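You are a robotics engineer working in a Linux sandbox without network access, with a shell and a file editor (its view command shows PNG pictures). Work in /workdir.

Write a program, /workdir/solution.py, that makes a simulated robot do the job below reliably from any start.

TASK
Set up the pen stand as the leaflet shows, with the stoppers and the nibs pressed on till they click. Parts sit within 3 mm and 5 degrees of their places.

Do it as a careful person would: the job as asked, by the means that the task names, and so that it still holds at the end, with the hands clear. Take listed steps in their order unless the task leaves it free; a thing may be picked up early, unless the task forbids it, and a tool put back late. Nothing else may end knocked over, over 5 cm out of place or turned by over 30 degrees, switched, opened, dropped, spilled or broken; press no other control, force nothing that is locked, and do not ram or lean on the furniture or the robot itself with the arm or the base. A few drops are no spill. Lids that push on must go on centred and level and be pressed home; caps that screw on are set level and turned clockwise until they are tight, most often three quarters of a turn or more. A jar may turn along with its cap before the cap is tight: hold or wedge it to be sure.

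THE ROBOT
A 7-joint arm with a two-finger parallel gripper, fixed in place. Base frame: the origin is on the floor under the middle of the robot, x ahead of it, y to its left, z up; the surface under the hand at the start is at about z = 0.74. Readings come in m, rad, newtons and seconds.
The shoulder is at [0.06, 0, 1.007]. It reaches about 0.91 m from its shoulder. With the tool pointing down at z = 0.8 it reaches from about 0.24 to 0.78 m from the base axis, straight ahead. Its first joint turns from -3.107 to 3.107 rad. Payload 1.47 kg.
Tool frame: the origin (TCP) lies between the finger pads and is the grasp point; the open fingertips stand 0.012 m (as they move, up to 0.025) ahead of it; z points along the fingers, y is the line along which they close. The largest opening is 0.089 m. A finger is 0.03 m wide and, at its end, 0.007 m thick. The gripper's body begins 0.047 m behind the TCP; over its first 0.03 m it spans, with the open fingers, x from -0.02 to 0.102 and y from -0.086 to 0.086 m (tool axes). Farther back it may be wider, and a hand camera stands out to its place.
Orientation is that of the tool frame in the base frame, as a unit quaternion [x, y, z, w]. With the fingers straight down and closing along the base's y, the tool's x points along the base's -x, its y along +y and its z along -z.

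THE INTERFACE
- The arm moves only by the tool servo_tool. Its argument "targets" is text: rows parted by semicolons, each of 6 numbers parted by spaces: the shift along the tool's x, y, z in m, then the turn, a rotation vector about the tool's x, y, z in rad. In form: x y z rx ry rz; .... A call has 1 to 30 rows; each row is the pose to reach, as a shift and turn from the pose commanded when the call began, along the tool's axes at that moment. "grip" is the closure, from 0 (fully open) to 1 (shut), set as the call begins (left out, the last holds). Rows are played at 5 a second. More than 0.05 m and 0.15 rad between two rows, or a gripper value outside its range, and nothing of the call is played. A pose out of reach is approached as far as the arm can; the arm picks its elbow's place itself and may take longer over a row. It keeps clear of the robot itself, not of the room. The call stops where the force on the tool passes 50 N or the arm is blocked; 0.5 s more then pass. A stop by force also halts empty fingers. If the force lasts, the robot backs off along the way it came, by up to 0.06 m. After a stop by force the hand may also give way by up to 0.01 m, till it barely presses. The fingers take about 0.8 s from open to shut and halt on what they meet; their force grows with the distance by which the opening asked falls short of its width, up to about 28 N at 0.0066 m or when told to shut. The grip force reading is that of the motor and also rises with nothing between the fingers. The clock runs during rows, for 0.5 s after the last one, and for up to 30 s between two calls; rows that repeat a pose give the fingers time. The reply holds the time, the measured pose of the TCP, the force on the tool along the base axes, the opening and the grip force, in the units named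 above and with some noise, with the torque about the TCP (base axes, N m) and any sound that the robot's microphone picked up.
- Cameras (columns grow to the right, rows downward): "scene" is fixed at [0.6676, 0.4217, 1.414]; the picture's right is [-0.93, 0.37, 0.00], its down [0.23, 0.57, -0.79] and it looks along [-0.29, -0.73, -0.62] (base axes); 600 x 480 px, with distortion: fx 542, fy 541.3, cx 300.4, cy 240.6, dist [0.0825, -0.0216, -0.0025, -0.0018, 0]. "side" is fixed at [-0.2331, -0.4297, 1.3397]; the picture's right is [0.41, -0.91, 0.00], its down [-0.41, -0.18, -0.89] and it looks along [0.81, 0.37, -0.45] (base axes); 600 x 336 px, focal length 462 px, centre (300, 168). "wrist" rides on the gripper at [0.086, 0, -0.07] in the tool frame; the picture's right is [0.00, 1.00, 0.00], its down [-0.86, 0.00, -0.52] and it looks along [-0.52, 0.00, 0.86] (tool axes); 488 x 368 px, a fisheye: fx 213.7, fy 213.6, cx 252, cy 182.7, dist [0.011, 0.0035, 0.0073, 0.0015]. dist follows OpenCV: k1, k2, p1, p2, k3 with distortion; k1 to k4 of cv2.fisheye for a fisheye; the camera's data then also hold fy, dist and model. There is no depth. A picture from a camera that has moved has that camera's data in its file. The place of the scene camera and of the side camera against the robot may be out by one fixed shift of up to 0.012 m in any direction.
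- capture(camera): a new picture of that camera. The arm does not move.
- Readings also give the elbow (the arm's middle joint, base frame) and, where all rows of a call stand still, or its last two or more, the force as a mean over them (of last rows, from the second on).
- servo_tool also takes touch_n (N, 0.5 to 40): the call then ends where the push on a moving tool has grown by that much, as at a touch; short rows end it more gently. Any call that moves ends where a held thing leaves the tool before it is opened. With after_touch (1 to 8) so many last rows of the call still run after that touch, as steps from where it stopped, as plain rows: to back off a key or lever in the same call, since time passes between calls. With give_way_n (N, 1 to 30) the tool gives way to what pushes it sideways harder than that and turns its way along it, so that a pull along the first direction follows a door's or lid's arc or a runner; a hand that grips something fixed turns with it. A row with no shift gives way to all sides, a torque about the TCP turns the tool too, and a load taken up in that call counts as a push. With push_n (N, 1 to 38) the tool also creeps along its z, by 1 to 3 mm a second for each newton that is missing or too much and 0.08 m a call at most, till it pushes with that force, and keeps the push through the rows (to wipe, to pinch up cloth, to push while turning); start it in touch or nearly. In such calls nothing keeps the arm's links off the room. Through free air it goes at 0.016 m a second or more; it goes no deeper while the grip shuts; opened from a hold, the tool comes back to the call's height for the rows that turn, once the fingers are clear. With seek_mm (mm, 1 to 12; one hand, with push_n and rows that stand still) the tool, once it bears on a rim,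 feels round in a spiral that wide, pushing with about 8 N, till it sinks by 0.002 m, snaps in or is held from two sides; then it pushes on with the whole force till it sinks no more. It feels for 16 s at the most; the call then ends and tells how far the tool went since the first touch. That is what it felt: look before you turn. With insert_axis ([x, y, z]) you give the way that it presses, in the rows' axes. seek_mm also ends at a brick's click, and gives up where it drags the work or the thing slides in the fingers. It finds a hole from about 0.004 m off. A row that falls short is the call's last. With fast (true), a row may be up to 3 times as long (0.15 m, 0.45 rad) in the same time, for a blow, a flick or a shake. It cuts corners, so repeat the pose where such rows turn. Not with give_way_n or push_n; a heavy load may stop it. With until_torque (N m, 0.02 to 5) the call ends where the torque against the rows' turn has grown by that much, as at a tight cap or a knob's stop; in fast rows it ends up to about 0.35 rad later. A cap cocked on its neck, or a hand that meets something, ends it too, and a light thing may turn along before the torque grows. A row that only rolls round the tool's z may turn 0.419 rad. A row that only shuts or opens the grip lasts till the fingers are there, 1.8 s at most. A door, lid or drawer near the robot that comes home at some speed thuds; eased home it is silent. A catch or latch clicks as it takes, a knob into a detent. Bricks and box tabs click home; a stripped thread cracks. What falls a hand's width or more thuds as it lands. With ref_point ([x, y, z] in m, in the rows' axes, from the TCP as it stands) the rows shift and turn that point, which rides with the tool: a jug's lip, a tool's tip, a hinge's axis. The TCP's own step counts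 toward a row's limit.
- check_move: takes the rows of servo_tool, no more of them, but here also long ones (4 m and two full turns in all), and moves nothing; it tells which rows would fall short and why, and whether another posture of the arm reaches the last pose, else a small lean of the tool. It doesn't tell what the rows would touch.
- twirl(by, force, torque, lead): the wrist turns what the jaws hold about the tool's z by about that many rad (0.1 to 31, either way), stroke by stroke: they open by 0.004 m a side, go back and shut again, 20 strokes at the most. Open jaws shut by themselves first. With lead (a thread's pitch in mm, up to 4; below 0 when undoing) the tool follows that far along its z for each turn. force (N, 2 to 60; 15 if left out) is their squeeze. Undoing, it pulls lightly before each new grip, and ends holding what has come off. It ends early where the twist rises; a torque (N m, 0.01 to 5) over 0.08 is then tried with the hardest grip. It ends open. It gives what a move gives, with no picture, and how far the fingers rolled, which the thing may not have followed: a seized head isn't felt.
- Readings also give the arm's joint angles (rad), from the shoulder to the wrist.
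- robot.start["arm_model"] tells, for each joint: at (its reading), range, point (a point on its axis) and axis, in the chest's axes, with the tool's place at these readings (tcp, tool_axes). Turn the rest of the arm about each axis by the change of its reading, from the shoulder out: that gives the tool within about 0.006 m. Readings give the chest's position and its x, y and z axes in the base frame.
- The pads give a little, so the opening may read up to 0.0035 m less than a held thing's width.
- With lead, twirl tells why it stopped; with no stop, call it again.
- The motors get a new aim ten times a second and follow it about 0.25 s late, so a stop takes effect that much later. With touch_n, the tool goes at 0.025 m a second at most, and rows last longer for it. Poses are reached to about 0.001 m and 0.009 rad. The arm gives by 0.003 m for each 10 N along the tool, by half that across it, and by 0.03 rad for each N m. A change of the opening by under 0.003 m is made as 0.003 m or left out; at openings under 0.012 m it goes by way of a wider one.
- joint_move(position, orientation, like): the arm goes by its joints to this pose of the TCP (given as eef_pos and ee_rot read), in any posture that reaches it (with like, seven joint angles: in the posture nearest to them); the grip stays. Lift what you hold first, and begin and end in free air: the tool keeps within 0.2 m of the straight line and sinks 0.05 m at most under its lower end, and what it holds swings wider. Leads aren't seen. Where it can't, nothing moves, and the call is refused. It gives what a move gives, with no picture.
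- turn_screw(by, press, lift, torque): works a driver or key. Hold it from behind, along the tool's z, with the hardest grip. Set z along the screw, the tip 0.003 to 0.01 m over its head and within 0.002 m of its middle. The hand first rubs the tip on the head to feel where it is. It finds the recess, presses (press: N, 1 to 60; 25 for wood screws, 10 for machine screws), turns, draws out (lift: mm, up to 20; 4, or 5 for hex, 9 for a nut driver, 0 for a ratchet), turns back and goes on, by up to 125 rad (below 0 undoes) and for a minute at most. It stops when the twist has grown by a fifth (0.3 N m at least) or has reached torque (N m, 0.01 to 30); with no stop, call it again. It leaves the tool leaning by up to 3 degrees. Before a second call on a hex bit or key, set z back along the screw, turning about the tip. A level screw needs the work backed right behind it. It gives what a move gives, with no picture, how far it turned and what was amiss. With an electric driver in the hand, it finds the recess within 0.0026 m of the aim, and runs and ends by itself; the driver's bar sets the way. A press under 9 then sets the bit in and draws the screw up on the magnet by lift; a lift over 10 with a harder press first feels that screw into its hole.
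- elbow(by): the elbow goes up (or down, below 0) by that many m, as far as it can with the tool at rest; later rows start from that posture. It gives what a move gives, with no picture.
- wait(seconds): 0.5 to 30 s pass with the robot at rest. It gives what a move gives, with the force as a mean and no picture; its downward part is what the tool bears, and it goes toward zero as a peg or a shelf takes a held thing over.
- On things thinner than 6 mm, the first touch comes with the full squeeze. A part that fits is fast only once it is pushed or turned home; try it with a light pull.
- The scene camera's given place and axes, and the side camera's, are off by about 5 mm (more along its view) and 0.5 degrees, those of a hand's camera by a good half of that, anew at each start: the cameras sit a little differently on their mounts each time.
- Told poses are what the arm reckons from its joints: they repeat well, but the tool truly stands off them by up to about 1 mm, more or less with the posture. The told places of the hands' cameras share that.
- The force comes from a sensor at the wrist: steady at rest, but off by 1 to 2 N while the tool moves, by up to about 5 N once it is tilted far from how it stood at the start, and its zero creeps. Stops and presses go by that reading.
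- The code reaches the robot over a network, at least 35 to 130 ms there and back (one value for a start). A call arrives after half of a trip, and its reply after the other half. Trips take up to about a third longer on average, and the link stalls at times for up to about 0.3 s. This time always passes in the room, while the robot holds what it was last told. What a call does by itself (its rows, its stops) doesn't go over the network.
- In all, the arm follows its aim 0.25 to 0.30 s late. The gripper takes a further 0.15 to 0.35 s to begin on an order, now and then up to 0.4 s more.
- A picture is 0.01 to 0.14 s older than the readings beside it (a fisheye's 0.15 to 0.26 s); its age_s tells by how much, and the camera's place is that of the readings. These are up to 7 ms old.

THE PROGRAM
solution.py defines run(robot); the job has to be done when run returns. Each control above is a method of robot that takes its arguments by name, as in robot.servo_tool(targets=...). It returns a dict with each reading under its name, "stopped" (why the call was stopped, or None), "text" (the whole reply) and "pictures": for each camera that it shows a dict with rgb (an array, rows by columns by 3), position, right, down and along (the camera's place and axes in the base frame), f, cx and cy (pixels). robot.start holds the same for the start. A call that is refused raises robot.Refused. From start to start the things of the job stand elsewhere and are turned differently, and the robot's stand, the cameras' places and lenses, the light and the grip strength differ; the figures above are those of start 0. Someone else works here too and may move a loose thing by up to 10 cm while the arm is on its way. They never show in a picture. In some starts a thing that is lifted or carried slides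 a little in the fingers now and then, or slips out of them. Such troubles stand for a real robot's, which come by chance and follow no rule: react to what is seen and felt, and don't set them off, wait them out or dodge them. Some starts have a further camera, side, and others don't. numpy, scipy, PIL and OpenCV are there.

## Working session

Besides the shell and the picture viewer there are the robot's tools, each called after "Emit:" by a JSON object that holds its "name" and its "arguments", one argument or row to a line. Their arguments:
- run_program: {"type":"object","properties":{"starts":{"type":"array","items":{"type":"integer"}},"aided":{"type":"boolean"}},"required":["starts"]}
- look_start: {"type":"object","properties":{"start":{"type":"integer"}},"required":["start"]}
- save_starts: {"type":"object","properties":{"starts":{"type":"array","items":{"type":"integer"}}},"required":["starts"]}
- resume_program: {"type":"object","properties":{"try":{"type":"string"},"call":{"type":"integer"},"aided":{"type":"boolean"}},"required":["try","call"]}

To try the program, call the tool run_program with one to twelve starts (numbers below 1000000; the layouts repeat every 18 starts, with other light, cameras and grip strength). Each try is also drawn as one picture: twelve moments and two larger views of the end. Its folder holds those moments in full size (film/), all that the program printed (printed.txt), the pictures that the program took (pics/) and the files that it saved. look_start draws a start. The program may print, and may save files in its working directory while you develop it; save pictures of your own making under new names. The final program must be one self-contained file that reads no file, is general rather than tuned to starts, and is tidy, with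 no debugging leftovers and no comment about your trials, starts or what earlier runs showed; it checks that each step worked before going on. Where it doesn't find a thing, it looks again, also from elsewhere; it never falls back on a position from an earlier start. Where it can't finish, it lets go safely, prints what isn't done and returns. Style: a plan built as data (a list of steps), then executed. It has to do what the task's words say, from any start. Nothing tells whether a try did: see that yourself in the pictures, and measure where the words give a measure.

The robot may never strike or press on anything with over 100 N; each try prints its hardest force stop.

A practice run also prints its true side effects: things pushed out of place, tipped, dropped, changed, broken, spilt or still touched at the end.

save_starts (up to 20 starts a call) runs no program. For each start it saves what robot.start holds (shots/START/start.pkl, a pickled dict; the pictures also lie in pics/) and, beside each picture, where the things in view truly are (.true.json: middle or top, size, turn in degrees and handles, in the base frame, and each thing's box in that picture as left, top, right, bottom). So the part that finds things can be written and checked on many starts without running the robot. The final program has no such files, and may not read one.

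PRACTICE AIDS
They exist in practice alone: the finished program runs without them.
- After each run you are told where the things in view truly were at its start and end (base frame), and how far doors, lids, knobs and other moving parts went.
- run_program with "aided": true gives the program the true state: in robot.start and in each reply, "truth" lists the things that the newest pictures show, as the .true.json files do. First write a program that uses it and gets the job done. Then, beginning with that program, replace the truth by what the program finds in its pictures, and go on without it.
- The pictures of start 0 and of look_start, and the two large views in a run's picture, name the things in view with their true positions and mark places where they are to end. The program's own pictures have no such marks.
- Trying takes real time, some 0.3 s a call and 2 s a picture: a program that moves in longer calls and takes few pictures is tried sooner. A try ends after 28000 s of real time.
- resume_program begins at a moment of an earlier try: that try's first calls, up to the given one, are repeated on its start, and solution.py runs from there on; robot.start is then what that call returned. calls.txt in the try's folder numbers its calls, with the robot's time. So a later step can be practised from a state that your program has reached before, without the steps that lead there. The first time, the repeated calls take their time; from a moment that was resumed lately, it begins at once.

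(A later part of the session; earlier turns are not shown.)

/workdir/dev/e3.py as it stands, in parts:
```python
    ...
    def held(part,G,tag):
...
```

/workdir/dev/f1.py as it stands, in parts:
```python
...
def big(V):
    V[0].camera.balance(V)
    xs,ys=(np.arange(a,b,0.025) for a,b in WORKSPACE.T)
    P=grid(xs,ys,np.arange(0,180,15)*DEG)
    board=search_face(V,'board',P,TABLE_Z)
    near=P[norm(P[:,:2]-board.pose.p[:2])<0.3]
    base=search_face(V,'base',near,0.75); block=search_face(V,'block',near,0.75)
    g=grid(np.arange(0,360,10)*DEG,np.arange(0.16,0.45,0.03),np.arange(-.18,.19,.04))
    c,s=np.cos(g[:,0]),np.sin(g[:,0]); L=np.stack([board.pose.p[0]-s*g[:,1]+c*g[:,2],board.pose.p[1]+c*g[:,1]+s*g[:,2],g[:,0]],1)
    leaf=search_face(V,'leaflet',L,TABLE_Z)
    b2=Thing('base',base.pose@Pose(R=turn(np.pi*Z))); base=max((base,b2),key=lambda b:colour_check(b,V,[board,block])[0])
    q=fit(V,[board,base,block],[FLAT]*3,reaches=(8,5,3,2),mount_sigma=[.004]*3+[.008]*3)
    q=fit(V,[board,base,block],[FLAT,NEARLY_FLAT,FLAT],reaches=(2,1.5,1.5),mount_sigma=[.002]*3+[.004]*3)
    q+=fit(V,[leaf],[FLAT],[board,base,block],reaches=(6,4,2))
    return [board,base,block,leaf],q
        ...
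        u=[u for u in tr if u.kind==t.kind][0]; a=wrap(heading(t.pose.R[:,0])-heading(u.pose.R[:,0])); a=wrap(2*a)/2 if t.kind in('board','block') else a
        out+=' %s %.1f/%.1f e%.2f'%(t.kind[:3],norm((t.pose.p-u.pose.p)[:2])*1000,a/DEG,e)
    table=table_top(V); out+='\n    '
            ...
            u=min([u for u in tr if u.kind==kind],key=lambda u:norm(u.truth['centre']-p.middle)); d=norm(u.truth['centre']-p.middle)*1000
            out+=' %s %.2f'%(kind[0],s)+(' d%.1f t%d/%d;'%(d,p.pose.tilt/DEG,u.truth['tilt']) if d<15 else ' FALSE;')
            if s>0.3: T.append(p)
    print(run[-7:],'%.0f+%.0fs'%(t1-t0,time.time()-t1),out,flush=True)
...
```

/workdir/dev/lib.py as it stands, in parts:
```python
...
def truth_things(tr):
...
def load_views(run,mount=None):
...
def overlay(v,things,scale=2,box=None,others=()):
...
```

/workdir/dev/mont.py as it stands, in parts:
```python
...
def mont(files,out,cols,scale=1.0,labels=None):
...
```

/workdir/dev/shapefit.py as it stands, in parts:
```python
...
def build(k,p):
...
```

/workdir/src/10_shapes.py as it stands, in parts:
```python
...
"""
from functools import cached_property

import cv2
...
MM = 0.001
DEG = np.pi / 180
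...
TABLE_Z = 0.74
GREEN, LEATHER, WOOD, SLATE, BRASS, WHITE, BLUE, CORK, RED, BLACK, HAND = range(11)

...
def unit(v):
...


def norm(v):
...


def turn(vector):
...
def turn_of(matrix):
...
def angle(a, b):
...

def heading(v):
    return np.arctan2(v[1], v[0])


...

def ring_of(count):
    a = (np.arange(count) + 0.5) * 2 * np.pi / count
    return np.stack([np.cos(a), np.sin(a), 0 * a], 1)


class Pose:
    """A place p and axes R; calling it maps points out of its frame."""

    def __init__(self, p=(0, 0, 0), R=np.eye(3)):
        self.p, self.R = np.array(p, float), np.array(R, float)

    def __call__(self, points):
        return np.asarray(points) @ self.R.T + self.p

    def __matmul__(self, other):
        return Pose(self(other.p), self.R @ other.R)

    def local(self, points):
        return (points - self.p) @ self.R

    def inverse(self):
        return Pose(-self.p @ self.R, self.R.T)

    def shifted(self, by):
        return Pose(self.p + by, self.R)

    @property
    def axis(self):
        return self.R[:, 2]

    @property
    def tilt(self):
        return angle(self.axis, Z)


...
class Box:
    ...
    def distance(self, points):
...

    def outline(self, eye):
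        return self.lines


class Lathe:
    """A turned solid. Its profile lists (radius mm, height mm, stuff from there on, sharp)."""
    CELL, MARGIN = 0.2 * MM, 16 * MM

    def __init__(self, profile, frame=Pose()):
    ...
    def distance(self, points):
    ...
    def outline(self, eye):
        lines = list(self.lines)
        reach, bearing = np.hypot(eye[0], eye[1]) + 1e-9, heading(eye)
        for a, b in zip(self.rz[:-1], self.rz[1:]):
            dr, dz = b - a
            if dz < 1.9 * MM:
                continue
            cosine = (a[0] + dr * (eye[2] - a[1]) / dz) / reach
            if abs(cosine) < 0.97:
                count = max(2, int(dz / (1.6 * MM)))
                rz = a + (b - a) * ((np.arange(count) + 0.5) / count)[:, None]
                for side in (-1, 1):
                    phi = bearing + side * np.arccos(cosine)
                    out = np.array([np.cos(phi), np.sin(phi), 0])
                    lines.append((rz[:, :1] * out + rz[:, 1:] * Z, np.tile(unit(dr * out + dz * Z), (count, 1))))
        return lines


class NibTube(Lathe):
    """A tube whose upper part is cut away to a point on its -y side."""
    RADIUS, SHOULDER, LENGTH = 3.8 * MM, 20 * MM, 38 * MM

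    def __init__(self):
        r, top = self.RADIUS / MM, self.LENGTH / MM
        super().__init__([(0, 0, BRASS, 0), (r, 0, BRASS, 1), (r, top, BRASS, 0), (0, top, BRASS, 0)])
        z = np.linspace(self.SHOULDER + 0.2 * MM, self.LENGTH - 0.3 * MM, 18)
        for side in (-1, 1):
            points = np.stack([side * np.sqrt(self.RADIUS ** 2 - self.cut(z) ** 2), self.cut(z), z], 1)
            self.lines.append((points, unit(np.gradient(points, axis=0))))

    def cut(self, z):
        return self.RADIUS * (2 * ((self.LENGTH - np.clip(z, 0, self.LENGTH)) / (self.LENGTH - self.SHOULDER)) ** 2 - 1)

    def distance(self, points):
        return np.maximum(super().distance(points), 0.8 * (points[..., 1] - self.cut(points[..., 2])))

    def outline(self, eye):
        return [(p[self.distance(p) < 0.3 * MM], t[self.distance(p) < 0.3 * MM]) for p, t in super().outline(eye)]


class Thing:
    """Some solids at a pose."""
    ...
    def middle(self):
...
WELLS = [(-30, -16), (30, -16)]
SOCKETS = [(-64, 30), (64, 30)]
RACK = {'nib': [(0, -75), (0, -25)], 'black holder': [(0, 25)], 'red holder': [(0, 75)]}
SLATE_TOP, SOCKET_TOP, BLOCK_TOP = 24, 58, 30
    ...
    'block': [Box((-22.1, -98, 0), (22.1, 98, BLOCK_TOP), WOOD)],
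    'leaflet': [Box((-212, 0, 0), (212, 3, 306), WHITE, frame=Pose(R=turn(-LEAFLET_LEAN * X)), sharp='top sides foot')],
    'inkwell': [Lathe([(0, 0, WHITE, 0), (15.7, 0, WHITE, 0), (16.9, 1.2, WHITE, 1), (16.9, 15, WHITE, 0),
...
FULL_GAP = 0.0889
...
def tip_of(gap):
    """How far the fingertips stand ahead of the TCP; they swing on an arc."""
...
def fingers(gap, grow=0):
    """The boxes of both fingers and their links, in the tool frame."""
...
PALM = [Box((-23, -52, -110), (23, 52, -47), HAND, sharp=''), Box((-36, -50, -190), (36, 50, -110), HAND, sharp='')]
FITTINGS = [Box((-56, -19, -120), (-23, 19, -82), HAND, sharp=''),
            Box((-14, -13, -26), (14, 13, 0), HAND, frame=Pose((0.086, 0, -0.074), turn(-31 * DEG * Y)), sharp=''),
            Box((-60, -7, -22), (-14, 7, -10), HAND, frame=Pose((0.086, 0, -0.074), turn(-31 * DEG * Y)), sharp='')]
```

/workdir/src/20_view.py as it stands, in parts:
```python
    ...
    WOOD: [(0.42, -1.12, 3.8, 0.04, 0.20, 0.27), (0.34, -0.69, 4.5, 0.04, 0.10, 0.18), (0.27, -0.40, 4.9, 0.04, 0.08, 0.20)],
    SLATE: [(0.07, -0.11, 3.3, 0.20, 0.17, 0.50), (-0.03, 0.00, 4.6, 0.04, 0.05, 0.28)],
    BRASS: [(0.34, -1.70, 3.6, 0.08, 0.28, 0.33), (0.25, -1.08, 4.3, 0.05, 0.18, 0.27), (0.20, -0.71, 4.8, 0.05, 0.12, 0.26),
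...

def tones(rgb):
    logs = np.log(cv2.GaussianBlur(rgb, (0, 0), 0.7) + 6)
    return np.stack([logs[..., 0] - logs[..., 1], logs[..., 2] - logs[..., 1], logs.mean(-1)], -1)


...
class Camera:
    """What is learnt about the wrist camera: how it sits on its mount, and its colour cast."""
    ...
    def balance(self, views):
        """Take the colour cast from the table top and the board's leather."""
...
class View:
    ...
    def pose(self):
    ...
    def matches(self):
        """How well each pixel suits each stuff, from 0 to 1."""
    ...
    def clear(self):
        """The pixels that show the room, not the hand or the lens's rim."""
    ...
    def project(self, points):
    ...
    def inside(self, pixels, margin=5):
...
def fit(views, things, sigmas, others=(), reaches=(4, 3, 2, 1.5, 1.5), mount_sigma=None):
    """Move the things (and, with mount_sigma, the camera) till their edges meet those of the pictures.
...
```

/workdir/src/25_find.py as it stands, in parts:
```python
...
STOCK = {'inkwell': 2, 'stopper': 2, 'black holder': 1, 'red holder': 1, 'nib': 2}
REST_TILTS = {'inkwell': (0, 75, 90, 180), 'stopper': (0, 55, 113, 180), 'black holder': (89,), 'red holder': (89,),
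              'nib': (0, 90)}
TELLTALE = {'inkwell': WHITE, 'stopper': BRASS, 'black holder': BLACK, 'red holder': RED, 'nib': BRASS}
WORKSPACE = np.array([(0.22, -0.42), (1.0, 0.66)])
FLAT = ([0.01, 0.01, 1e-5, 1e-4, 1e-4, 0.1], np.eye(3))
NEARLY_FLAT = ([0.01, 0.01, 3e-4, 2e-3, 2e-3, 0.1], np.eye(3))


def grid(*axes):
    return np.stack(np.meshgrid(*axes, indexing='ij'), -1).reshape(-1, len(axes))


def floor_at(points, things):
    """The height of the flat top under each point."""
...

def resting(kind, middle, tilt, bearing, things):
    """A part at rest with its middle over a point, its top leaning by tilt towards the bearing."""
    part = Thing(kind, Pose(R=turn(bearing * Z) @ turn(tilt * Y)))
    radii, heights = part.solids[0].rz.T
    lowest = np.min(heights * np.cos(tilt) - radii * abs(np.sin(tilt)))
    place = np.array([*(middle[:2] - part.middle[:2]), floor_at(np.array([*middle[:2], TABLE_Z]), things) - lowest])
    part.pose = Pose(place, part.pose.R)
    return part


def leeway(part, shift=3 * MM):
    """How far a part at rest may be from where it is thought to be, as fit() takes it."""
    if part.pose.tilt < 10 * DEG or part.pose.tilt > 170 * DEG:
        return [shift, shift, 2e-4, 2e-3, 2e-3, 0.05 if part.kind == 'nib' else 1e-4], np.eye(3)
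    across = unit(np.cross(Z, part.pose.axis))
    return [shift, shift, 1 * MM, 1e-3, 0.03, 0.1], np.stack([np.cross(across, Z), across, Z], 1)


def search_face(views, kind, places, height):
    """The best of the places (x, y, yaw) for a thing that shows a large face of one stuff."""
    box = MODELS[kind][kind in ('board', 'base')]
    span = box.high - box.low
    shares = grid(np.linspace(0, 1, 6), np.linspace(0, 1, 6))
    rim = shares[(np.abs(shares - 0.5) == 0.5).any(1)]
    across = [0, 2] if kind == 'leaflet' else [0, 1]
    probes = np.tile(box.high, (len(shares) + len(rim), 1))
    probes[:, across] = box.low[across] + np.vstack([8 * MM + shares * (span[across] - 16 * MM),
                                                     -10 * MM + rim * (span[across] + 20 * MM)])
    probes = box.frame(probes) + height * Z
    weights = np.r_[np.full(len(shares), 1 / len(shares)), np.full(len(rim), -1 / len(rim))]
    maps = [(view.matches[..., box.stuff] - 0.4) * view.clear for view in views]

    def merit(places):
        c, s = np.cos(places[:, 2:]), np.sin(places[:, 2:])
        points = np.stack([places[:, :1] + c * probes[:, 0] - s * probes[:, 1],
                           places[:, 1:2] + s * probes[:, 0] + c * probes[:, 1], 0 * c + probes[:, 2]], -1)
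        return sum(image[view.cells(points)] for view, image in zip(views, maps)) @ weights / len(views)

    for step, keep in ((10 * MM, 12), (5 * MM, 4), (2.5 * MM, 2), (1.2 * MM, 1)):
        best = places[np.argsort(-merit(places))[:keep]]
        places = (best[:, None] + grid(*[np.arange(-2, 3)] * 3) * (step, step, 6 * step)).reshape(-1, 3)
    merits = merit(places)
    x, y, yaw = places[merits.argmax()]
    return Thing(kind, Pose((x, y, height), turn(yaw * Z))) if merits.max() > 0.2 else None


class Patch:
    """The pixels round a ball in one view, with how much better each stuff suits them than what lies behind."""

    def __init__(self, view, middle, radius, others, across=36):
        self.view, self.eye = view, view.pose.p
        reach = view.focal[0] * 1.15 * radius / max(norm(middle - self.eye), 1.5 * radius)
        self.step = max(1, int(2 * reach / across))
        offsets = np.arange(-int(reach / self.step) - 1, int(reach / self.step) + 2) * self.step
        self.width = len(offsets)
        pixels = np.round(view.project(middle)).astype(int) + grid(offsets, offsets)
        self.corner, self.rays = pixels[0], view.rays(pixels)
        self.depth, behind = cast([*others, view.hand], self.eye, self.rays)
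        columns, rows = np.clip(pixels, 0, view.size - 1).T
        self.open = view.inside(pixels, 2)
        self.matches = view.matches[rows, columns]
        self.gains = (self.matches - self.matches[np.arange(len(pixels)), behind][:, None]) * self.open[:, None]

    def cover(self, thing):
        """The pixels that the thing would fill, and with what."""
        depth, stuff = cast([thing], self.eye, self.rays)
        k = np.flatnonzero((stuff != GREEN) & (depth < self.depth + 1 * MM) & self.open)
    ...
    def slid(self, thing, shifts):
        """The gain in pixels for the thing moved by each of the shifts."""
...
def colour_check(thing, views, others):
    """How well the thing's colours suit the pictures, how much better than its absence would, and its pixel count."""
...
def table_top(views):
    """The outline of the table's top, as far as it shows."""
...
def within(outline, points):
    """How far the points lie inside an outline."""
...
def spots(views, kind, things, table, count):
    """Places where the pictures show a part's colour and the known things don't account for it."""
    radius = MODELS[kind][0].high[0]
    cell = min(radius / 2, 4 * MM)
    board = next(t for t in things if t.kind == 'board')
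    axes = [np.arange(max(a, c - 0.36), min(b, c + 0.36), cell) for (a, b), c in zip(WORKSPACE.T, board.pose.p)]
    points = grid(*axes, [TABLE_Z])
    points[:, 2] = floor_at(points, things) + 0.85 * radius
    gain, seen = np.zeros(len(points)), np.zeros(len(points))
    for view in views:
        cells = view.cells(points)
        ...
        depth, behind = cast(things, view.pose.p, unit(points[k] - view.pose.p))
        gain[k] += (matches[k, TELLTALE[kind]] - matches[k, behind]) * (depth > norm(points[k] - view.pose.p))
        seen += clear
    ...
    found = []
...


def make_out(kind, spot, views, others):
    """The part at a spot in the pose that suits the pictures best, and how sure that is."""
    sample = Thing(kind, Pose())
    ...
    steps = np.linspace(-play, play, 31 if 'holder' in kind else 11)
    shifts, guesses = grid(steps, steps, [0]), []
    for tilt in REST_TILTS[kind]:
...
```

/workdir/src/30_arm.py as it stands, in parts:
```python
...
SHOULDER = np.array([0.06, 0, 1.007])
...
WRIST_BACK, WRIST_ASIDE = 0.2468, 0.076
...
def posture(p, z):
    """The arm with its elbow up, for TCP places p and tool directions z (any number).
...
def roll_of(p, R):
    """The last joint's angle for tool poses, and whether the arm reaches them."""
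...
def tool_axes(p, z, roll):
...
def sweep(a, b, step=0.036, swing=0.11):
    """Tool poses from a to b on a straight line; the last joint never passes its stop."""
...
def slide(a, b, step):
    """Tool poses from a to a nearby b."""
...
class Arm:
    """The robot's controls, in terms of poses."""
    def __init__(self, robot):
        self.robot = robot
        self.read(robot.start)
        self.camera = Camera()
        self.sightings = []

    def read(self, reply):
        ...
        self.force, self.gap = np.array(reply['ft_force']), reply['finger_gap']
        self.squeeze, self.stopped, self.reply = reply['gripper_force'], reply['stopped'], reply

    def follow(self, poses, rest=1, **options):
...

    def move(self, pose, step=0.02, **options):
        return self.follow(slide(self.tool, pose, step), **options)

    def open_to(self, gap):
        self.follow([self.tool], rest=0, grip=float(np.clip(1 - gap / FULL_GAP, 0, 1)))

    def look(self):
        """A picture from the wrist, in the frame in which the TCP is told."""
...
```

View /tmp/a.png

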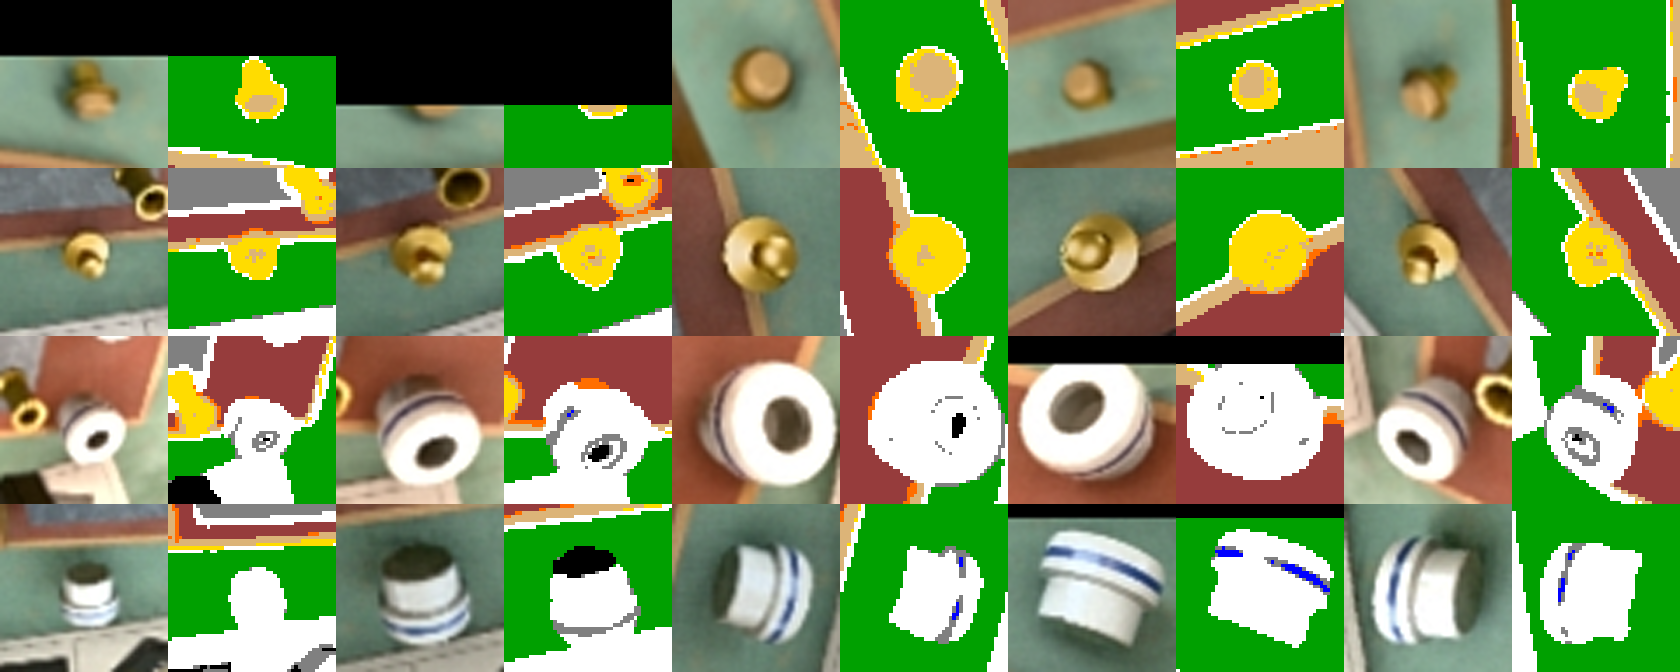

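```bash
cd /workdir; python3 - <<'E'
s=open('src/10_shapes.py').read()
s=s.replace("GREEN, LEATHER, WOOD, SLATE, BRASS, WHITE, BLUE, CORK, RED, BLACK, HAND = range(11)","GREEN, LEATHER, WOOD, SLATE, BRASS, WHITE, RED, BLACK, HAND, PAPER = range(10)")
s=s.replace("CORK","WOOD").replace("BLUE","WHITE").replace("(212, 3, 306), WHITE","(212, 3, 306), PAPER")
open('src/10_shapes.py','w').write(s)
s=open('src/20_view.py').read()
a=s.index("    SLATE: [(0.07"); b=s.index("def tones")
s=s[:a]+'''    SLATE: [(0.03, -0.08, 3.4, 0.18, 0.15, 0.50), (-0.03, 0.00, 4.6, 0.04, 0.05, 0.28)],
    BRASS: [(0.34, -1.65, 3.6, 0.08, 0.28, 0.33), (0.25, -1.05, 4.3, 0.05, 0.18, 0.27), (0.20, -0.70, 4.8, 0.05, 0.12, 0.26),
            (0.13, -0.40, 5.2, 0.05, 0.12, 0.18)],
    WHITE: [(0.15, -0.22, 4.3, 0.12, 0.11, 0.35), (0.04, -0.07, 5.2, 0.05, 0.06, 0.25), (0.01, -0.03, 5.5, 0.04, 0.05, 0.20)],
    RED: [(1.30, -1.22, 3.4, 0.12, 0.20, 0.25), (1.05, -0.85, 4.0, 0.14, 0.25, 0.30)],
    BLACK: [(0.50, -0.75, 2.8, 0.16, 0.28, 0.22), (0.15, -0.20, 3.3, 0.15, 0.20, 0.30)],
    HAND: [(0.11, -0.45, 3.1, 0.15, 0.28, 0.53)],
    PAPER: [(0.10, -0.16, 4.8, 0.05, 0.07, 0.30), (0.05, -0.08, 5.3, 0.04, 0.05, 0.22)],
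}


'''+s[b:]
open('src/20_view.py','w').write(s)
s=open('src/25_find.py').read()
a=s.index("def resting"); b=s.index("def leeway")
s=s[:a]+'''def resting(kind, middle, tilt, bearing, floor):
    """A part at rest with its middle over a point, its top leaning by tilt towards the bearing."""
    part = Thing(kind, Pose(R=turn(bearing * Z) @ turn(tilt * Y)))
    radii, heights = part.solids[0].rz.T
    lowest = np.min(heights * np.cos(tilt) - radii * abs(np.sin(tilt)))
    part.pose = Pose([*(middle[:2] - part.middle[:2]), floor - lowest], part.pose.R)
    return part


'''+s[b:]
a=s.index("    for step, keep in"); b=s.index("class Patch")
s=s[:a]+'''    merits = merit(places)
    places = np.array([places[np.argmax(merits - 9 * (places[:, 2] != yaw))] for yaw in np.unique(places[:, 2])])
    for step, keep in ((10 * MM, 12), (5 * MM, 4), (2.5 * MM, 2)):
        best = places[np.argsort(-merit(places))[:keep]]
        places = (best[:, None] + grid(*[np.arange(-2, 3)] * 3) * (step, step, 6 * step)).reshape(-1, 3)
    merits = merit(places)
    x, y, yaw = places[merits.argmax()]
    return Thing(kind, Pose((x, y, height), turn(yaw * Z))) if merits.max() > 0.2 else None


def refit(thing, views, others, sigma, nudges, reaches=(5, 3, 2, 1.5)):
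    """Fit the thing from its pose and from nudged ones, and keep the best. Returns the share of edges found."""
    start, best = thing.pose, (-1, thing.pose)
    for nudge in (Pose(), *nudges):
        thing.pose = start @ nudge
        share = fit(views, [thing], [sigma], [t for t in others if t is not thing], reaches)[0]
        if share > best[0] + 0.03:
            best = share, thing.pose
        if share > 0.75:
            break
    share, thing.pose = best
    return share


'''+s[b:]
s=s.replace('''        self.gains = (self.matches - self.matches[np.arange(len(pixels)), behind][:, None]) * self.open[:, None]''','''        before = np.where(behind == PAPER, 0.7, self.matches[np.arange(len(pixels)), behind])
        self.gains = (self.matches - before[:, None]) * self.open[:, None]''')
s=s.replace("(matches[k, TELLTALE[kind]] - matches[k, behind]) *","(matches[k, TELLTALE[kind]] - np.where(behind == PAPER, 0.9, matches[k, behind])) *")
a=s.index("    shifts, guesses = grid"); 
s=s[:a]+'''    shifts, rivals = grid(steps, steps, [0]), []
    for floor in np.unique(floor_at(spot + ring_of(8) * 15 * MM, others)):
        for tilt in REST_TILTS[kind]:
            guesses = []
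            for bearing in np.arange(0, 360, 360 if tilt % 180 == 0 else 5 if 'holder' in kind else 15):
                part = resting(kind, spot, tilt * DEG, bearing * DEG, floor)
                gains = sum((patch.slid(part, shifts) for patch in patches), np.zeros(len(shifts)))
                guesses.append((gains.max(), Thing(kind, part.pose.shifted(shifts[gains.argmax()]))))
            guesses.sort(key=lambda guess: -guess[0])
            rivals += guesses[:1] + [g for g in guesses if angle(g[1].pose.axis, guesses[0][1].pose.axis) > 0.8][:1]
    rivals.sort(key=lambda rival: -rival[0])
    results = []
    for gain, part in rivals[:8]:
        if gain > 0.6 * max(rivals[0][0], 0):
            edges = fit(views, [part], [leeway(part)], others, reaches=(3, 2, 1.5, 1.5))[0]
            suits, contrast, pixels = colour_check(part, views, others)
            results.append((contrast * pixels * edges, suits * edges * min(1, contrast / 0.35), part))
    _, sureness, part = max(results, key=lambda result: result[0], default=(0, 0, None))
    return part, sureness
'''
s=s.replace("NEARLY_FLAT = ([0.01, 0.01, 3e-4, 2e-3, 2e-3, 0.1], np.eye(3))","NEARLY_FLAT = ([0.01, 0.01, 3e-4, 2e-3, 2e-3, 0.1], np.eye(3))\nNUDGES = [Pose(ring * 11 * MM) for ring in ring_of(6)] + [Pose(R=turn(side * 5 * DEG * Z)) for side in (-1, 1)]")
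open('src/25_find.py','w').write(s)
s=open('dev/f1.py').read()
s=s.replace("    q=fit(V,[board,base,block],[FLAT]*3,reaches=(8,5,3,2),mount_sigma=[.004]*3+[.008]*3)\n","    fit(V,[board,base],[FLAT]*2,[block],reaches=(8,5,3,2),mount_sigma=[.004]*3+[.008]*3)\n    refit(block,V,[board,base],FLAT,NUDGES)\n").replace("q+=fit(V,[leaf],[FLAT],[board,base,block],reaches=(6,4,2))","q+=[refit(leaf,V,[board,base,block],FLAT,NUDGES)]")
s=s.replace("if s>0.3:","if s>0.42:").replace("' FALSE;'","'F;'").replace("out+=' %s %.1f/%.1f e%.2f'%(t.kind[:3],","out+=' %s %.0f/%.1f e%.2f'%(t.kind[:3],").replace("out+='\\n    '","out+=' |'")
open('dev/f1.py','w').write(s)
E
export OMP_NUM_THREADS=1; (python3 dev/f1.py 014_start{27,28,29,30,31,32,33,34} > /tmp/o1 2>&1 &) ; python3 dev/f1.py 006_start{0,1,2,4,6,7,8} > /tmp/o2 2>&1; sleep 20; cat /tmp/o1 /tmp/o2
```

```text
start27 2+6s  boa 75/-0.3 e0.45 bas 1/-0.3 e0.84 blo 1/-0.2 e0.84 lea 5/-0.3 e0.79 | i 0.70 d1.0 t0/0; i 0.75 d0.9 t77/78; i 0.05F; i 0.09 d5.1 t75/0; s 0.83 d0.9 t0/0; s 0.84 d1.0 t0/0;
start28 2+7s  boa 2/-0.2 e0.93 bas 2/-0.3 e0.90 blo 1/-0.3 e0.88 lea 4/-1.1 e0.71 | i 0.78 d2.3 t0/0; i 0.58 d9.9 t93/77; s 0.83 d2.1 t0/0; s 0.83 d1.7 t0/0;
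start29 2+6s  boa 2/-0.8 e0.92 bas 1/0.2 e0.77 blo 2/-0.8 e0.90 lea 2/0.4 e0.78 | i 0.65 d0.5 t0/0; i 0.77 d1.9 t75/75; s 0.80 d1.1 t0/0; s 0.66 d1.7 t113/113; s 0.19F; s 0.20F;
start30 2+6s  boa 2/-0.5 e0.93 bas 2/-0.5 e0.89 blo 1/-0.6 e0.91 lea 3/-0.3 e0.75 | i 0.77 d2.8 t0/0; i 0.78 d3.2 t0/0; i 0.04F; s 0.82 d0.3 t0/0; s 0.80 d2.3 t114/113;
start31 2+7s  boa 0/0.4 e0.90 bas 1/0.3 e0.82 blo 1/0.4 e0.83 lea 4/0.4 e0.80 | i 0.67 d0.6 t0/0; i 0.67 d0.9 t0/0; s 0.77 d0.9 t0/0; s 0.70 d1.3 t115/113; s 0.22F; s 0.21F;
start32 2+5s  boa 1/-0.7 e0.97 bas 0/-0.8 e0.82 blo 1/-0.7 e0.89 lea 1/0.4 e0.66 | i 0.77 d1.9 t76/78; i 0.77 d1.3 t75/77; i 0.20F; i 0.23F; s 0.79 d0.6 t0/0; s 0.69 d1.4 t0/0;
start33 2+6s  boa 0/-0.4 e0.91 bas 0/-0.5 e0.67 blo 1/-0.4 e0.84 lea 2/0.2 e0.68 | i 0.56 d0.9 t0/0; i 0.56 d3.1 t76/90; i 0.04 d9.6 t73/0; s 0.66 d0.2 t0/0; s 0.71 d0.8 t0/0;
start34 2+5s  boa 1/-0.6 e0.95 bas 0/-0.7 e0.87 blo 11/-0.7 e0.75 lea 5/-1.0 e0.79 | i 0.65 d1.8 t0/0; i 0.74 d2.4 t74/77; s 0.80 d1.2 t0/0; s 0.66 d2.0 t53/51;
_start0 3+11s  boa 1/-0.1 e0.82 bas 0/0.3 e0.78 blo 20/-3.0 e0.33 lea 3/-0.9 e0.60 | i 0.68 d0.9 t0/0; i 0.65 d1.3 t0/0; s 0.73 d0.7 t0/0; s 0.74 d0.5 t0/0; s 0.21F; s 0.22F;
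_start1 2+8s  boa 65/0.2 e0.57 bas 0/0.1 e0.89 blo 0/0.1 e0.93 lea 9/-0.2 e0.67 | i 0.76 d0.4 t0/0; i 0.76 d1.2 t0/0; i 0.07 d9.1 t90/0; s 0.84 d0.3 t0/0; s 0.57 d1.1 t112/114; s 0.21F; s 0.18F;
_start2 2+8s  boa 3/-0.1 e0.90 bas 2/-0.1 e0.77 blo 2/-0.0 e0.81 lea 47/-0.2 e0.49 | i 0.69 d1.8 t0/0; i 0.32F; i 0.67 d4.1 t78/90; i 0.30F; s 0.80 d1.1 t0/0; s 0.75 d1.2 t0/0; s 0.14F; s 0.16F;
_start4 2+9s  boa 47/-31.0 e0.18 bas 1/-0.2 e0.84 blo 0/0.3 e0.93 lea 5/-0.4 e0.73 | i 0.72 d1.0 t0/0; i 0.71 d0.6 t75/77; i 0.27F; s 0.82 d0.9 t0/0; s 0.75 d1.2 t0/0; s 0.09F; s 0.05F;
_start6 2+6s  boa 1/0.2 e0.94 bas 1/0.2 e0.83 blo 1/0.2 e0.88 lea 4/1.6 e0.66 | i 0.75 d0.9 t0/0; i 0.71 d0.9 t78/82; i 0.21F; i 0.24F; s 0.80 d0.6 t0/0; s 0.65 d0.4 t58/59; s 0.21F; s 0.11F;
_start7 2+6s  boa 71/-0.1 e0.55 bas 1/-0.1 e0.83 blo 1/-0.0 e0.87 lea 3/0.8 e0.70 | i 0.64 d0.8 t87/90; i 0.65 d0.9 t88/90; i 0.48F; s 0.79 d1.0 t0/0; s 0.72 d1.0 t0/0; s 0.00F; s 0.03F;
_start8 2+9s  boa 62/0.2 e0.58 bas 1/0.1 e0.84 blo 1/0.1 e0.90 lea 4/0.1 e0.74 | i 0.77 d1.1 t0/0; i 0.78 d0.6 t0/0; i 0.06F; s 0.76 d0.9 t0/0; s 0.61 d1.7 t114/113; s 0.03F; s 0.02F;
```

```bash
cd /workdir; python3 - <<'E'
s=open('src/25_find.py').read()
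s=s.replace('''    maps = [(view.matches[..., box.stuff] - 0.4) * view.clear for view in views]''','''    grounds = [stuff for stuff in (GREEN, LEATHER) if stuff != box.stuff]
    maps = [(view.matches[..., box.stuff] - view.matches[..., grounds].max(-1)) * view.clear for view in views]''')
s=s.replace("if merits.max() > 0.2 else","if merits.max() > 0.25 else")
s=s.replace("        if share > 0.75:\n","        if share > 0.8:\n")
s=s.replace("NUDGES = [Pose(ring * 11 * MM) for ring in ring_of(6)] + [Pose(R=turn(side * 5 * DEG * Z)) for side in (-1, 1)]","NUDGES = [Pose(side * way * far, turn(yaw * DEG * Z)) for far, yaw in ((10 * MM, 0), (15 * MM, 3), (15 * MM, -3))\n          for way in (X, Y) for side in (-1, 1)]")
s=s.replace('''                guesses.append((gains.max(), Thing(kind, part.pose.shifted(shifts[gains.argmax()]))))
''','''                gains = gains * borne
                guesses.append((gains.max(), Thing(kind, part.pose.shifted(shifts[gains.argmax()]))))
''').replace('''        for tilt in REST_TILTS[kind]:
            guesses = []''','''        borne = (floor_at((spot + shifts)[:, None] + ring_of(4) * 3 * MM, others) == floor).any(1)
        for tilt in REST_TILTS[kind]:
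            guesses = []''')
s=s.replace("gains = sum((patch.slid(part, shifts) for patch in patches), np.zeros(len(shifts)))\n                gains = gains * borne","gains = borne * sum(patch.slid(part, shifts) for patch in patches)")
open('src/25_find.py','w').write(s)
E
export OMP_NUM_THREADS=1; (python3 dev/f1.py 014_start{27,28,33,34} > /tmp/o1 2>&1 &) ; python3 dev/f1.py 006_start{0,1,2,4,7,8} > /tmp/o2 2>&1; sleep 2; cat /tmp/o1 /tmp/o2 | sed 's/ [is] 0.[0-2][0-9]F;//g'
python3 - <<'E'
import sys; sys.path.insert(0,'dev')
from lib import *
ims=[]
for r,kind,n in (('014_start28','inkwell',1),('014_start33','inkwell',1),('006_start0','block',0)):
    mp,mR,TT=pickle.load(open('/tmp/fit_%s.pkl'%r,'rb')); V,x=load_views(r,[Pose(mp,mR)]); V=[v for v in V if v.tag in('first','cal')]
    T=[Thing(k,Pose(p,R)) for k,p,R in TT]; t=[t for t in T if t.kind==kind][n]
    for v in V: ims.append(cv2.resize(overlay(v,[t],5 if n else 2,(t.middle,26 if n else 100),T),(260,260)) if v.inside(v.project(t.middle),0) else np.zeros((260,260,3),np.uint8))
mont(ims,'/tmp/a.png',5)
E
```

```text
start27 3+7s  boa 2/-0.2 e0.90 bas 1/-0.3 e0.84 blo 1/-0.1 e0.85 lea 5/-0.3 e0.76 | i 0.69 d1.0 t0/0; i 0.76 d0.9 t77/78; s 0.83 d0.9 t0/0; s 0.84 d1.0 t0/0;
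start28 2+8s  boa 2/-0.2 e0.93 bas 2/-0.3 e0.90 blo 1/-0.3 e0.89 lea 3/-1.1 e0.74 | i 0.78 d2.3 t0/0; i 0.56 d5.6 t92/77; s 0.83 d2.1 t0/0; s 0.83 d1.7 t0/0;
start33 3+8s  boa 0/-0.4 e0.91 bas 0/-0.5 e0.67 blo 1/-0.4 e0.85 lea 6/-0.9 e0.72 | i 0.56 d0.9 t0/0; i 0.56 d3.1 t76/90; i 0.04 d9.6 t73/0; s 0.66 d0.2 t0/0; s 0.71 d0.8 t0/0;
start34 2+6s  boa 1/-0.6 e0.96 bas 0/-0.7 e0.87 blo 2/-0.6 e0.91 lea 4/-1.0 e0.81 | i 0.65 d1.8 t0/0; i 0.74 d2.3 t74/77; s 0.80 d1.2 t0/0; s 0.65 d2.0 t53/51;
_start0 3+12s  boa 1/-0.1 e0.89 bas 0/0.3 e0.77 blo 0/-0.0 e0.87 lea 6/0.4 e0.68 | i 0.70 d0.8 t0/0; i 0.66 d1.2 t0/0; s 0.74 d0.8 t0/0; s 0.75 d0.4 t0/0;
_start1 3+8s  boa 0/0.1 e0.95 bas 0/0.2 e0.89 blo 0/0.1 e0.93 lea 5/0.0 e0.76 | i 0.76 d0.5 t0/0; i 0.78 d1.1 t0/0; s 0.83 d0.4 t0/0; s 0.58 d1.4 t112/114;
_start2 3+9s  boa 3/-0.1 e0.90 bas 2/-0.1 e0.77 blo 2/-0.0 e0.81 lea 12/-0.2 e0.55 | i 0.69 d1.8 t0/0; i 0.67 d4.1 t78/90; i 0.02 d9.9 t73/0; i 0.36F; s 0.80 d1.1 t0/0; s 0.75 d1.2 t0/0;
_start4 3+7s  boa 1/0.2 e0.94 bas 1/-0.2 e0.84 blo 0/0.3 e0.92 lea 6/-0.3 e0.78 | i 0.73 d1.0 t0/0; i 0.71 d0.5 t75/77; s 0.80 d0.9 t0/0; s 0.76 d1.2 t0/0;
_start7 2+6s  boa 1/-0.1 e0.95 bas 1/-0.1 e0.83 blo 1/0.0 e0.87 lea 6/0.0 e0.79 | i 0.63 d0.8 t89/90; i 0.66 d1.0 t88/90; i 0.47F; s 0.78 d1.0 t0/0; s 0.72 d1.2 t0/0;
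_start8 2+7s  boa 1/0.2 e0.94 bas 1/0.2 e0.84 blo 1/0.2 e0.90 lea 4/-0.1 e0.71 | i 0.77 d1.1 t0/0; i 0.79 d0.6 t0/0; s 0.76 d0.8 t0/0; s 0.61 d1.6 t113/113;
```

View /tmp/a.png

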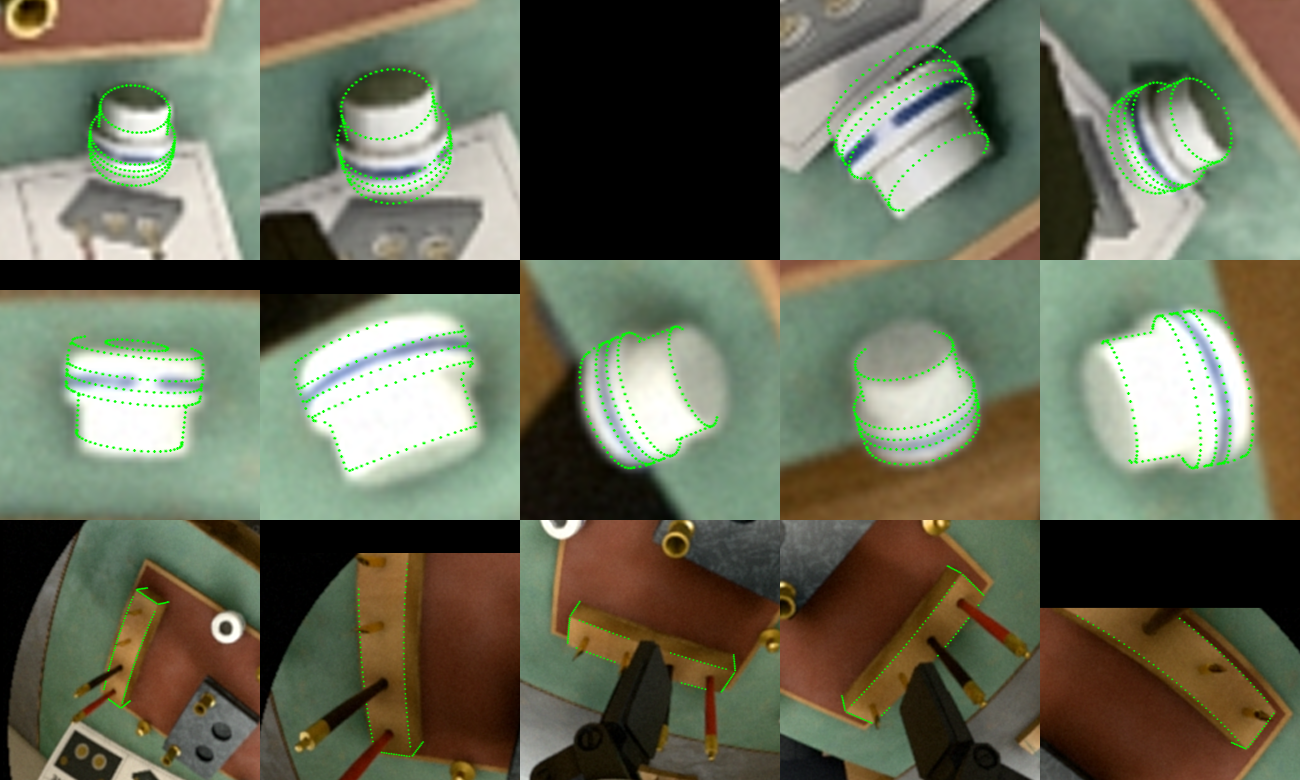

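```bash
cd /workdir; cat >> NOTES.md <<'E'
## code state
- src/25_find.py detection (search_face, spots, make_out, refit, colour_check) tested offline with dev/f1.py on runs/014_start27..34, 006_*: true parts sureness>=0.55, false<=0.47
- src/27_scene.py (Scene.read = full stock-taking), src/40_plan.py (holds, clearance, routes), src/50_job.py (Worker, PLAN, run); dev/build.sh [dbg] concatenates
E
python3 - <<'E'
s=open('src/25_find.py').read()
s=s.replace("np.where(behind == PAPER, 0.7,","np.where(behind == PAPER, 0.85,").replace("'stopper': (0, 55, 113, 180)","'stopper': (0, 51, 113, 180)").replace("'inkwell': (0, 75, 90, 180)","'inkwell': (0, 76, 90, 180)")
a=s.index("def leeway"); b=s.index("def search_face")
s=s[:a]+'''def leeway(part, shift=3 * MM):
    """How far a part at rest may be from where it is thought to be, as fit() takes it."""
    if part.standing:
        return [shift, shift, 2e-4, 2e-3, 2e-3, 0.05 if part.kind == 'nib' else 1e-4], np.eye(3)
    across = unit(np.cross(Z, part.pose.axis))
    return [shift, shift, 1 * MM, 1e-3, 0.03, 0.1], np.stack([np.cross(across, Z), across, Z], 1)


def nudges_of(part):
    """Small moves, in its own frame, from which to fit a part anew."""
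    if part.standing:
        return [Pose(way * 2.5 * MM) for way in ring_of(4)]
    middle, across = part.pose.local(part.middle), unit(np.cross(Z, part.pose.axis)) @ part.pose.R
    return [Pose(middle + along * MM * Z, turn(tip * DEG * across)) @ Pose(-middle)
            for along in (0, -2.5, 2.5, -5, 5) for tip in (0, -14, 14)][1:]


'''+s[b:]
a=s.index("    results = []")
s=s[:a]+'''    results = []
    for gain, part in rivals[:8]:
        if gain > 0.6 * max(rivals[0][0], 0):
            edges = fit(views, [part], [leeway(part)], others, SHORT_REACHES)[0]
            _, contrast, pixels = colour_check(part, views, others)
            results.append((contrast * pixels * edges, part))
    if not results:
        return 0, None
    part = max(results, key=lambda result: result[0])[1]
    return confirm(part, views, others), part


def confirm(part, views, others, sigma=None):
    """Fit a part where it is expected; returns how sure it is that the part is there, from 0 to 1."""
    edges = refit(part, views, others, sigma or leeway(part), nudges_of(part), SHORT_REACHES)
    suits, contrast, _ = colour_check(part, views, others)
    return suits * edges * np.clip(contrast / (0.12 if part.kind == 'nib' else 0.35), 0, 1)
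'''
s=s.replace("reaches=(5, 3, 2, 1.5)):","reaches=LONG_REACHES):").replace("FLAT = ([0.01, 0.01, 1e-5","LONG_REACHES, SHORT_REACHES = (5, 3, 2, 1.5), (3, 2, 1.5, 1.5)\nFLAT = ([0.01, 0.01, 1e-5",1)
s=s.replace('"""The part at a spot in the pose that suits the pictures best, and how sure that is."""','"""How sure it is that a part of this kind is at a spot, and the part in the pose that suits the pictures best."""')
open('src/25_find.py','w').write(s)
s=open('src/10_shapes.py').read()
s=s.replace('''    @property
    def radius(self):''','''    @property
    def standing(self):
        return abs(self.pose.axis[2]) > np.cos(10 * DEG)

    @property
    def radius(self):''')
s=s.replace("from functools import cached_property\n","from collections import namedtuple\nfrom functools import cached_property\n")
s=s.replace('''    def outline(self, eye):
        return self.lines

''','''    def outline(self, eye):
        return self.lines

    def skin(self, spacing):
        points = grid(*(np.linspace(a, b, int(np.ceil((b - a) / spacing)) + 1) for a, b in zip(self.low, self.high)))
        return self.frame(points[self.distance(points) > -1e-6])

''')
s=s.replace('''class NibTube(Lathe):''','''    def skin(self, spacing):
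        rz = np.vstack([np.linspace(a, b, int(norm(b - a) / spacing) + 1, endpoint=False)
                        for a, b in zip(self.rz[:-1], self.rz[1:])])
        return np.vstack([ring_of(1 + int(2 * np.pi * r / spacing)) * r + z * Z for r, z in rz])


class NibTube(Lathe):''').replace("        return lines\n\n\n    def skin","        return lines\n\n    def skin")
s=s.replace('''def ring_of(count):''','''def grid(*axes):
    return np.stack(np.meshgrid(*axes, indexing='ij'), -1).reshape(-1, len(axes))


def ring_of(count):''')
open('src/10_shapes.py','w').write(s)
s=open('src/25_find.py').read()
s=s.replace('''def grid(*axes):
    return np.stack(np.meshgrid(*axes, indexing='ij'), -1).reshape(-1, len(axes))


''','')
open('src/25_find.py','w').write(s)
E
cat > src/27_scene.py <<'E'


class Trouble(Exception):
    """Something did not go as planned."""


def find_board(views):
    places = grid(*(np.arange(a, b, 0.025) for a, b in WORKSPACE.T), np.arange(0, 180, 15) * DEG)
    return search_face(views, 'board', places, TABLE_Z)


def find_fixtures(views):
    """The board, the base, the block and the leaflet. Fitting them also shows how the camera sits on its mount."""
    board = find_board(views)
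    if not board:
        raise Trouble('the board is not in sight')
    level = TABLE_Z + 10 * MM
    offsets = np.arange(-0.3, 0.3, 0.02)
    places = grid(board.pose.p[0] + offsets, board.pose.p[1] + offsets, np.arange(0, 180, 15) * DEG)
    base, block = (search_face(views, kind, places, level) for kind in ('base', 'block'))
    if not (base and block):
        raise Trouble('the base or the block is not in sight')
    base = max((base, Thing('base', base.pose @ HALF_TURN)), key=lambda t: colour_check(t, views, [board, block])[0])
    fit(views, [board, base], [FLAT, FLAT], [block], (8, 5, 3, 2), mount_sigma=[4 * MM] * 3 + [0.008] * 3)
    refit(block, views, [board, base], FLAT, NUDGES)
    shares = fit(views, [board, base, block], [FLAT, NEARLY_FLAT, FLAT], (), (2, 1.5, 1.5),
                 mount_sigma=[2 * MM] * 3 + [0.004] * 3)
    if shares[1] < 0.5:
        raise Trouble('the base is not seen clearly')
    yaw, back, aside = grid(np.arange(0, 360, 10) * DEG, np.arange(0.16, 0.45, 0.03), np.arange(-0.2, 0.21, 0.04)).T
    places = np.stack([board.pose.p[0] - np.sin(yaw) * back + np.cos(yaw) * aside,
                       board.pose.p[1] + np.cos(yaw) * back + np.sin(yaw) * aside, yaw], 1)
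    leaflet = search_face(views, 'leaflet', places, TABLE_Z)
    if leaflet:
        refit(leaflet, views, [board, base, block], FLAT, NUDGES)
    return [thing for thing in (board, base, block, leaflet) if thing]


def seat_leeway(part):
    """A pen holder has play in its socket, and a nib rides on it."""
    shift, lean = {'nib': (2, 0.02), 'black holder': (0.5, 0.02), 'red holder': (0.5, 0.02)}.get(part.kind, (1, 2e-3))
    return [shift * MM, shift * MM, 2e-4, lean, lean, 0.05 if part.kind == 'nib' else 1e-4], np.eye(3)


class Scene:
    """What is where: all things but the one in the hand, and which of them sit in the plan's places."""

    def __init__(self, plan, views, in_hand=None):
        self.views, self.things = views, find_fixtures(views)
        self.table = table_top(views)
        self.placed = {'base': self.get('base')}
        for step in plan:
            if step.on in self.placed:
                part = Thing(step.kind, self.seat(step))
                if confirm(part, views, self.things, seat_leeway(part)) > 0.35 and self.is_home(part, step):
                    self.place(part, step)
        wanted = {kind: count - sum(t.kind == kind for t in self.things) - (kind == in_hand) for kind, count in STOCK.items()}
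        racked = self.racked(wanted)
        self.things += [part for _, part in racked]
        self.complete = all([self.find_loose(kind, wanted[kind], [r for r in racked if r[1].kind == kind]) for kind in STOCK])

    def get(self, kind):
        return next(thing for thing in self.things if thing.kind == kind)

    def without(self, *things):
        return [thing for thing in self.things if thing not in things]

    def loose(self, kind):
        return [thing for thing in self.things if thing.kind == kind and thing not in self.placed.values()]

    def seat(self, step):
        return Pose(self.placed[step.on].pose(np.array(step.at) * MM), self.placed['base'].pose.R)

    def is_home(self, part, step):
        seat = self.seat(step)
        return norm(part.pose.p - seat.p) < 3 * MM and angle(part.pose.axis, seat.axis) < 5 * DEG

    def place(self, part, step):
        self.things.append(part)
        self.placed[step.name] = part

    def racked(self, wanted):
        """The parts on the block, each with how sure that is; they also tell which way round the block stands."""
        block, choices = self.get('block'), []
        for pose in (block.pose, block.pose @ HALF_TURN):
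            parts = [Thing(kind, pose @ Pose(np.array(place) * MM)) for kind in RACK if wanted[kind] for place in RACK[kind]]
            found = [(confirm(part, self.views, self.things + parts), part) for part in parts]
            choices.append([(sure, part) for sure, part in found if sure > 0.2])
        return max(choices, key=lambda found: sum(sure for sure, _ in found))

    def find_loose(self, kind, count, found):
        """Keep the likeliest `count` parts of a kind, looking beyond those found if need be; says if all are there."""
        if sum(sure > 0.4 for sure, _ in found) < count:
            for spot in spots(self.views, kind, self.things, self.table, count + 2):
                sure, part = make_out(kind, spot, self.views, self.things)
                if sure > 0.3 and all(norm(part.middle - other.middle) > 1.5 * part.solids[0].high[0] for _, other in found):
                    found.append((sure, part))
                    self.things.append(part)
                if sum(sure > 0.6 for sure, _ in found) >= count:
                    break
        found.sort(key=lambda entry: -entry[0])
        self.things = self.without(*(part for _, part in found[count:]))
        return len(found) >= count
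E
sed -i "s/^RACK = .*/RACK = {'nib': [(0, -75, 30), (0, -25, 30)], 'black holder': [(0, 25, 6)], 'red holder': [(0, 75, 6)]}/" src/10_shapes.py
sed -i "s/^LONG_REACHES, SHORT/HALF_TURN = Pose(R=turn(np.pi * Z))\nLONG_REACHES, SHORT/" src/25_find.py
cat > src/40_plan.py <<'E'


# ------------------------------------------------------- choosing grasps and paths

# Where a part may be gripped: from and to which height, its width there, and how far the
# fingertips best reach past the middle of that stretch (all in mm).
Grip = namedtuple('Grip', 'low high width depth')
GRIPS = {'inkwell': [Grip(17.4, 31, 41.6, 7)], 'stopper': [Grip(17.2, 26.4, 14.8, 8.5), Grip(7, 10.2, 29.2, 7)],
         'black holder': [Grip(104.3, 120.6, 12.2, 10)], 'red holder': [Grip(104.3, 120.6, 12.2, 10)],
         'nib': [Grip(6, 18, 8, 4.5)]}
PRESS_GRIPS = {'stopper': GRIPS['stopper'][:1], 'nib': [Grip(21, 31, 7.6, 5.5)]}
Hold = namedtuple('Hold', 'cost pose width')
Transfer = namedtuple('Transfer', 'cost hold pick place goal')
PLAY = 12 * MM
LIFT = 45 * MM
SPINS = turn(np.arange(0, 360, 5)[:, None] * DEG * Z)


@lru_cache(maxsize=None)
def hand_points(*gaps):
    """Points on the hand at these openings, in the tool frame, and the room that each of them is to keep."""
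    groups = [(box.skin(8 * MM), 4 * MM) for box in PALM[:1] + FITTINGS] + [(PALM[1].skin(14 * MM), 6 * MM)]
    for gap in gaps:
        boxes = fingers(gap)
        groups += [(box.skin(5.5 * MM), 0) for box in boxes[:4]] + [(box.skin(9 * MM), 2 * MM) for box in boxes[4:]]
    return np.vstack([points for points, _ in groups]), np.concatenate([np.full(len(p), room) for p, room in groups])


def clearance(tools, gaps, things, load=None):
    """For each tool pose, how near the hand, the arm and the points of a load come to the table or a thing."""
    points, room = hand_points(*(round(gap, 3) for gap in gaps))
    if load is not None:
        points, room = np.vstack([points, load]), np.r_[room, np.zeros(len(load))]
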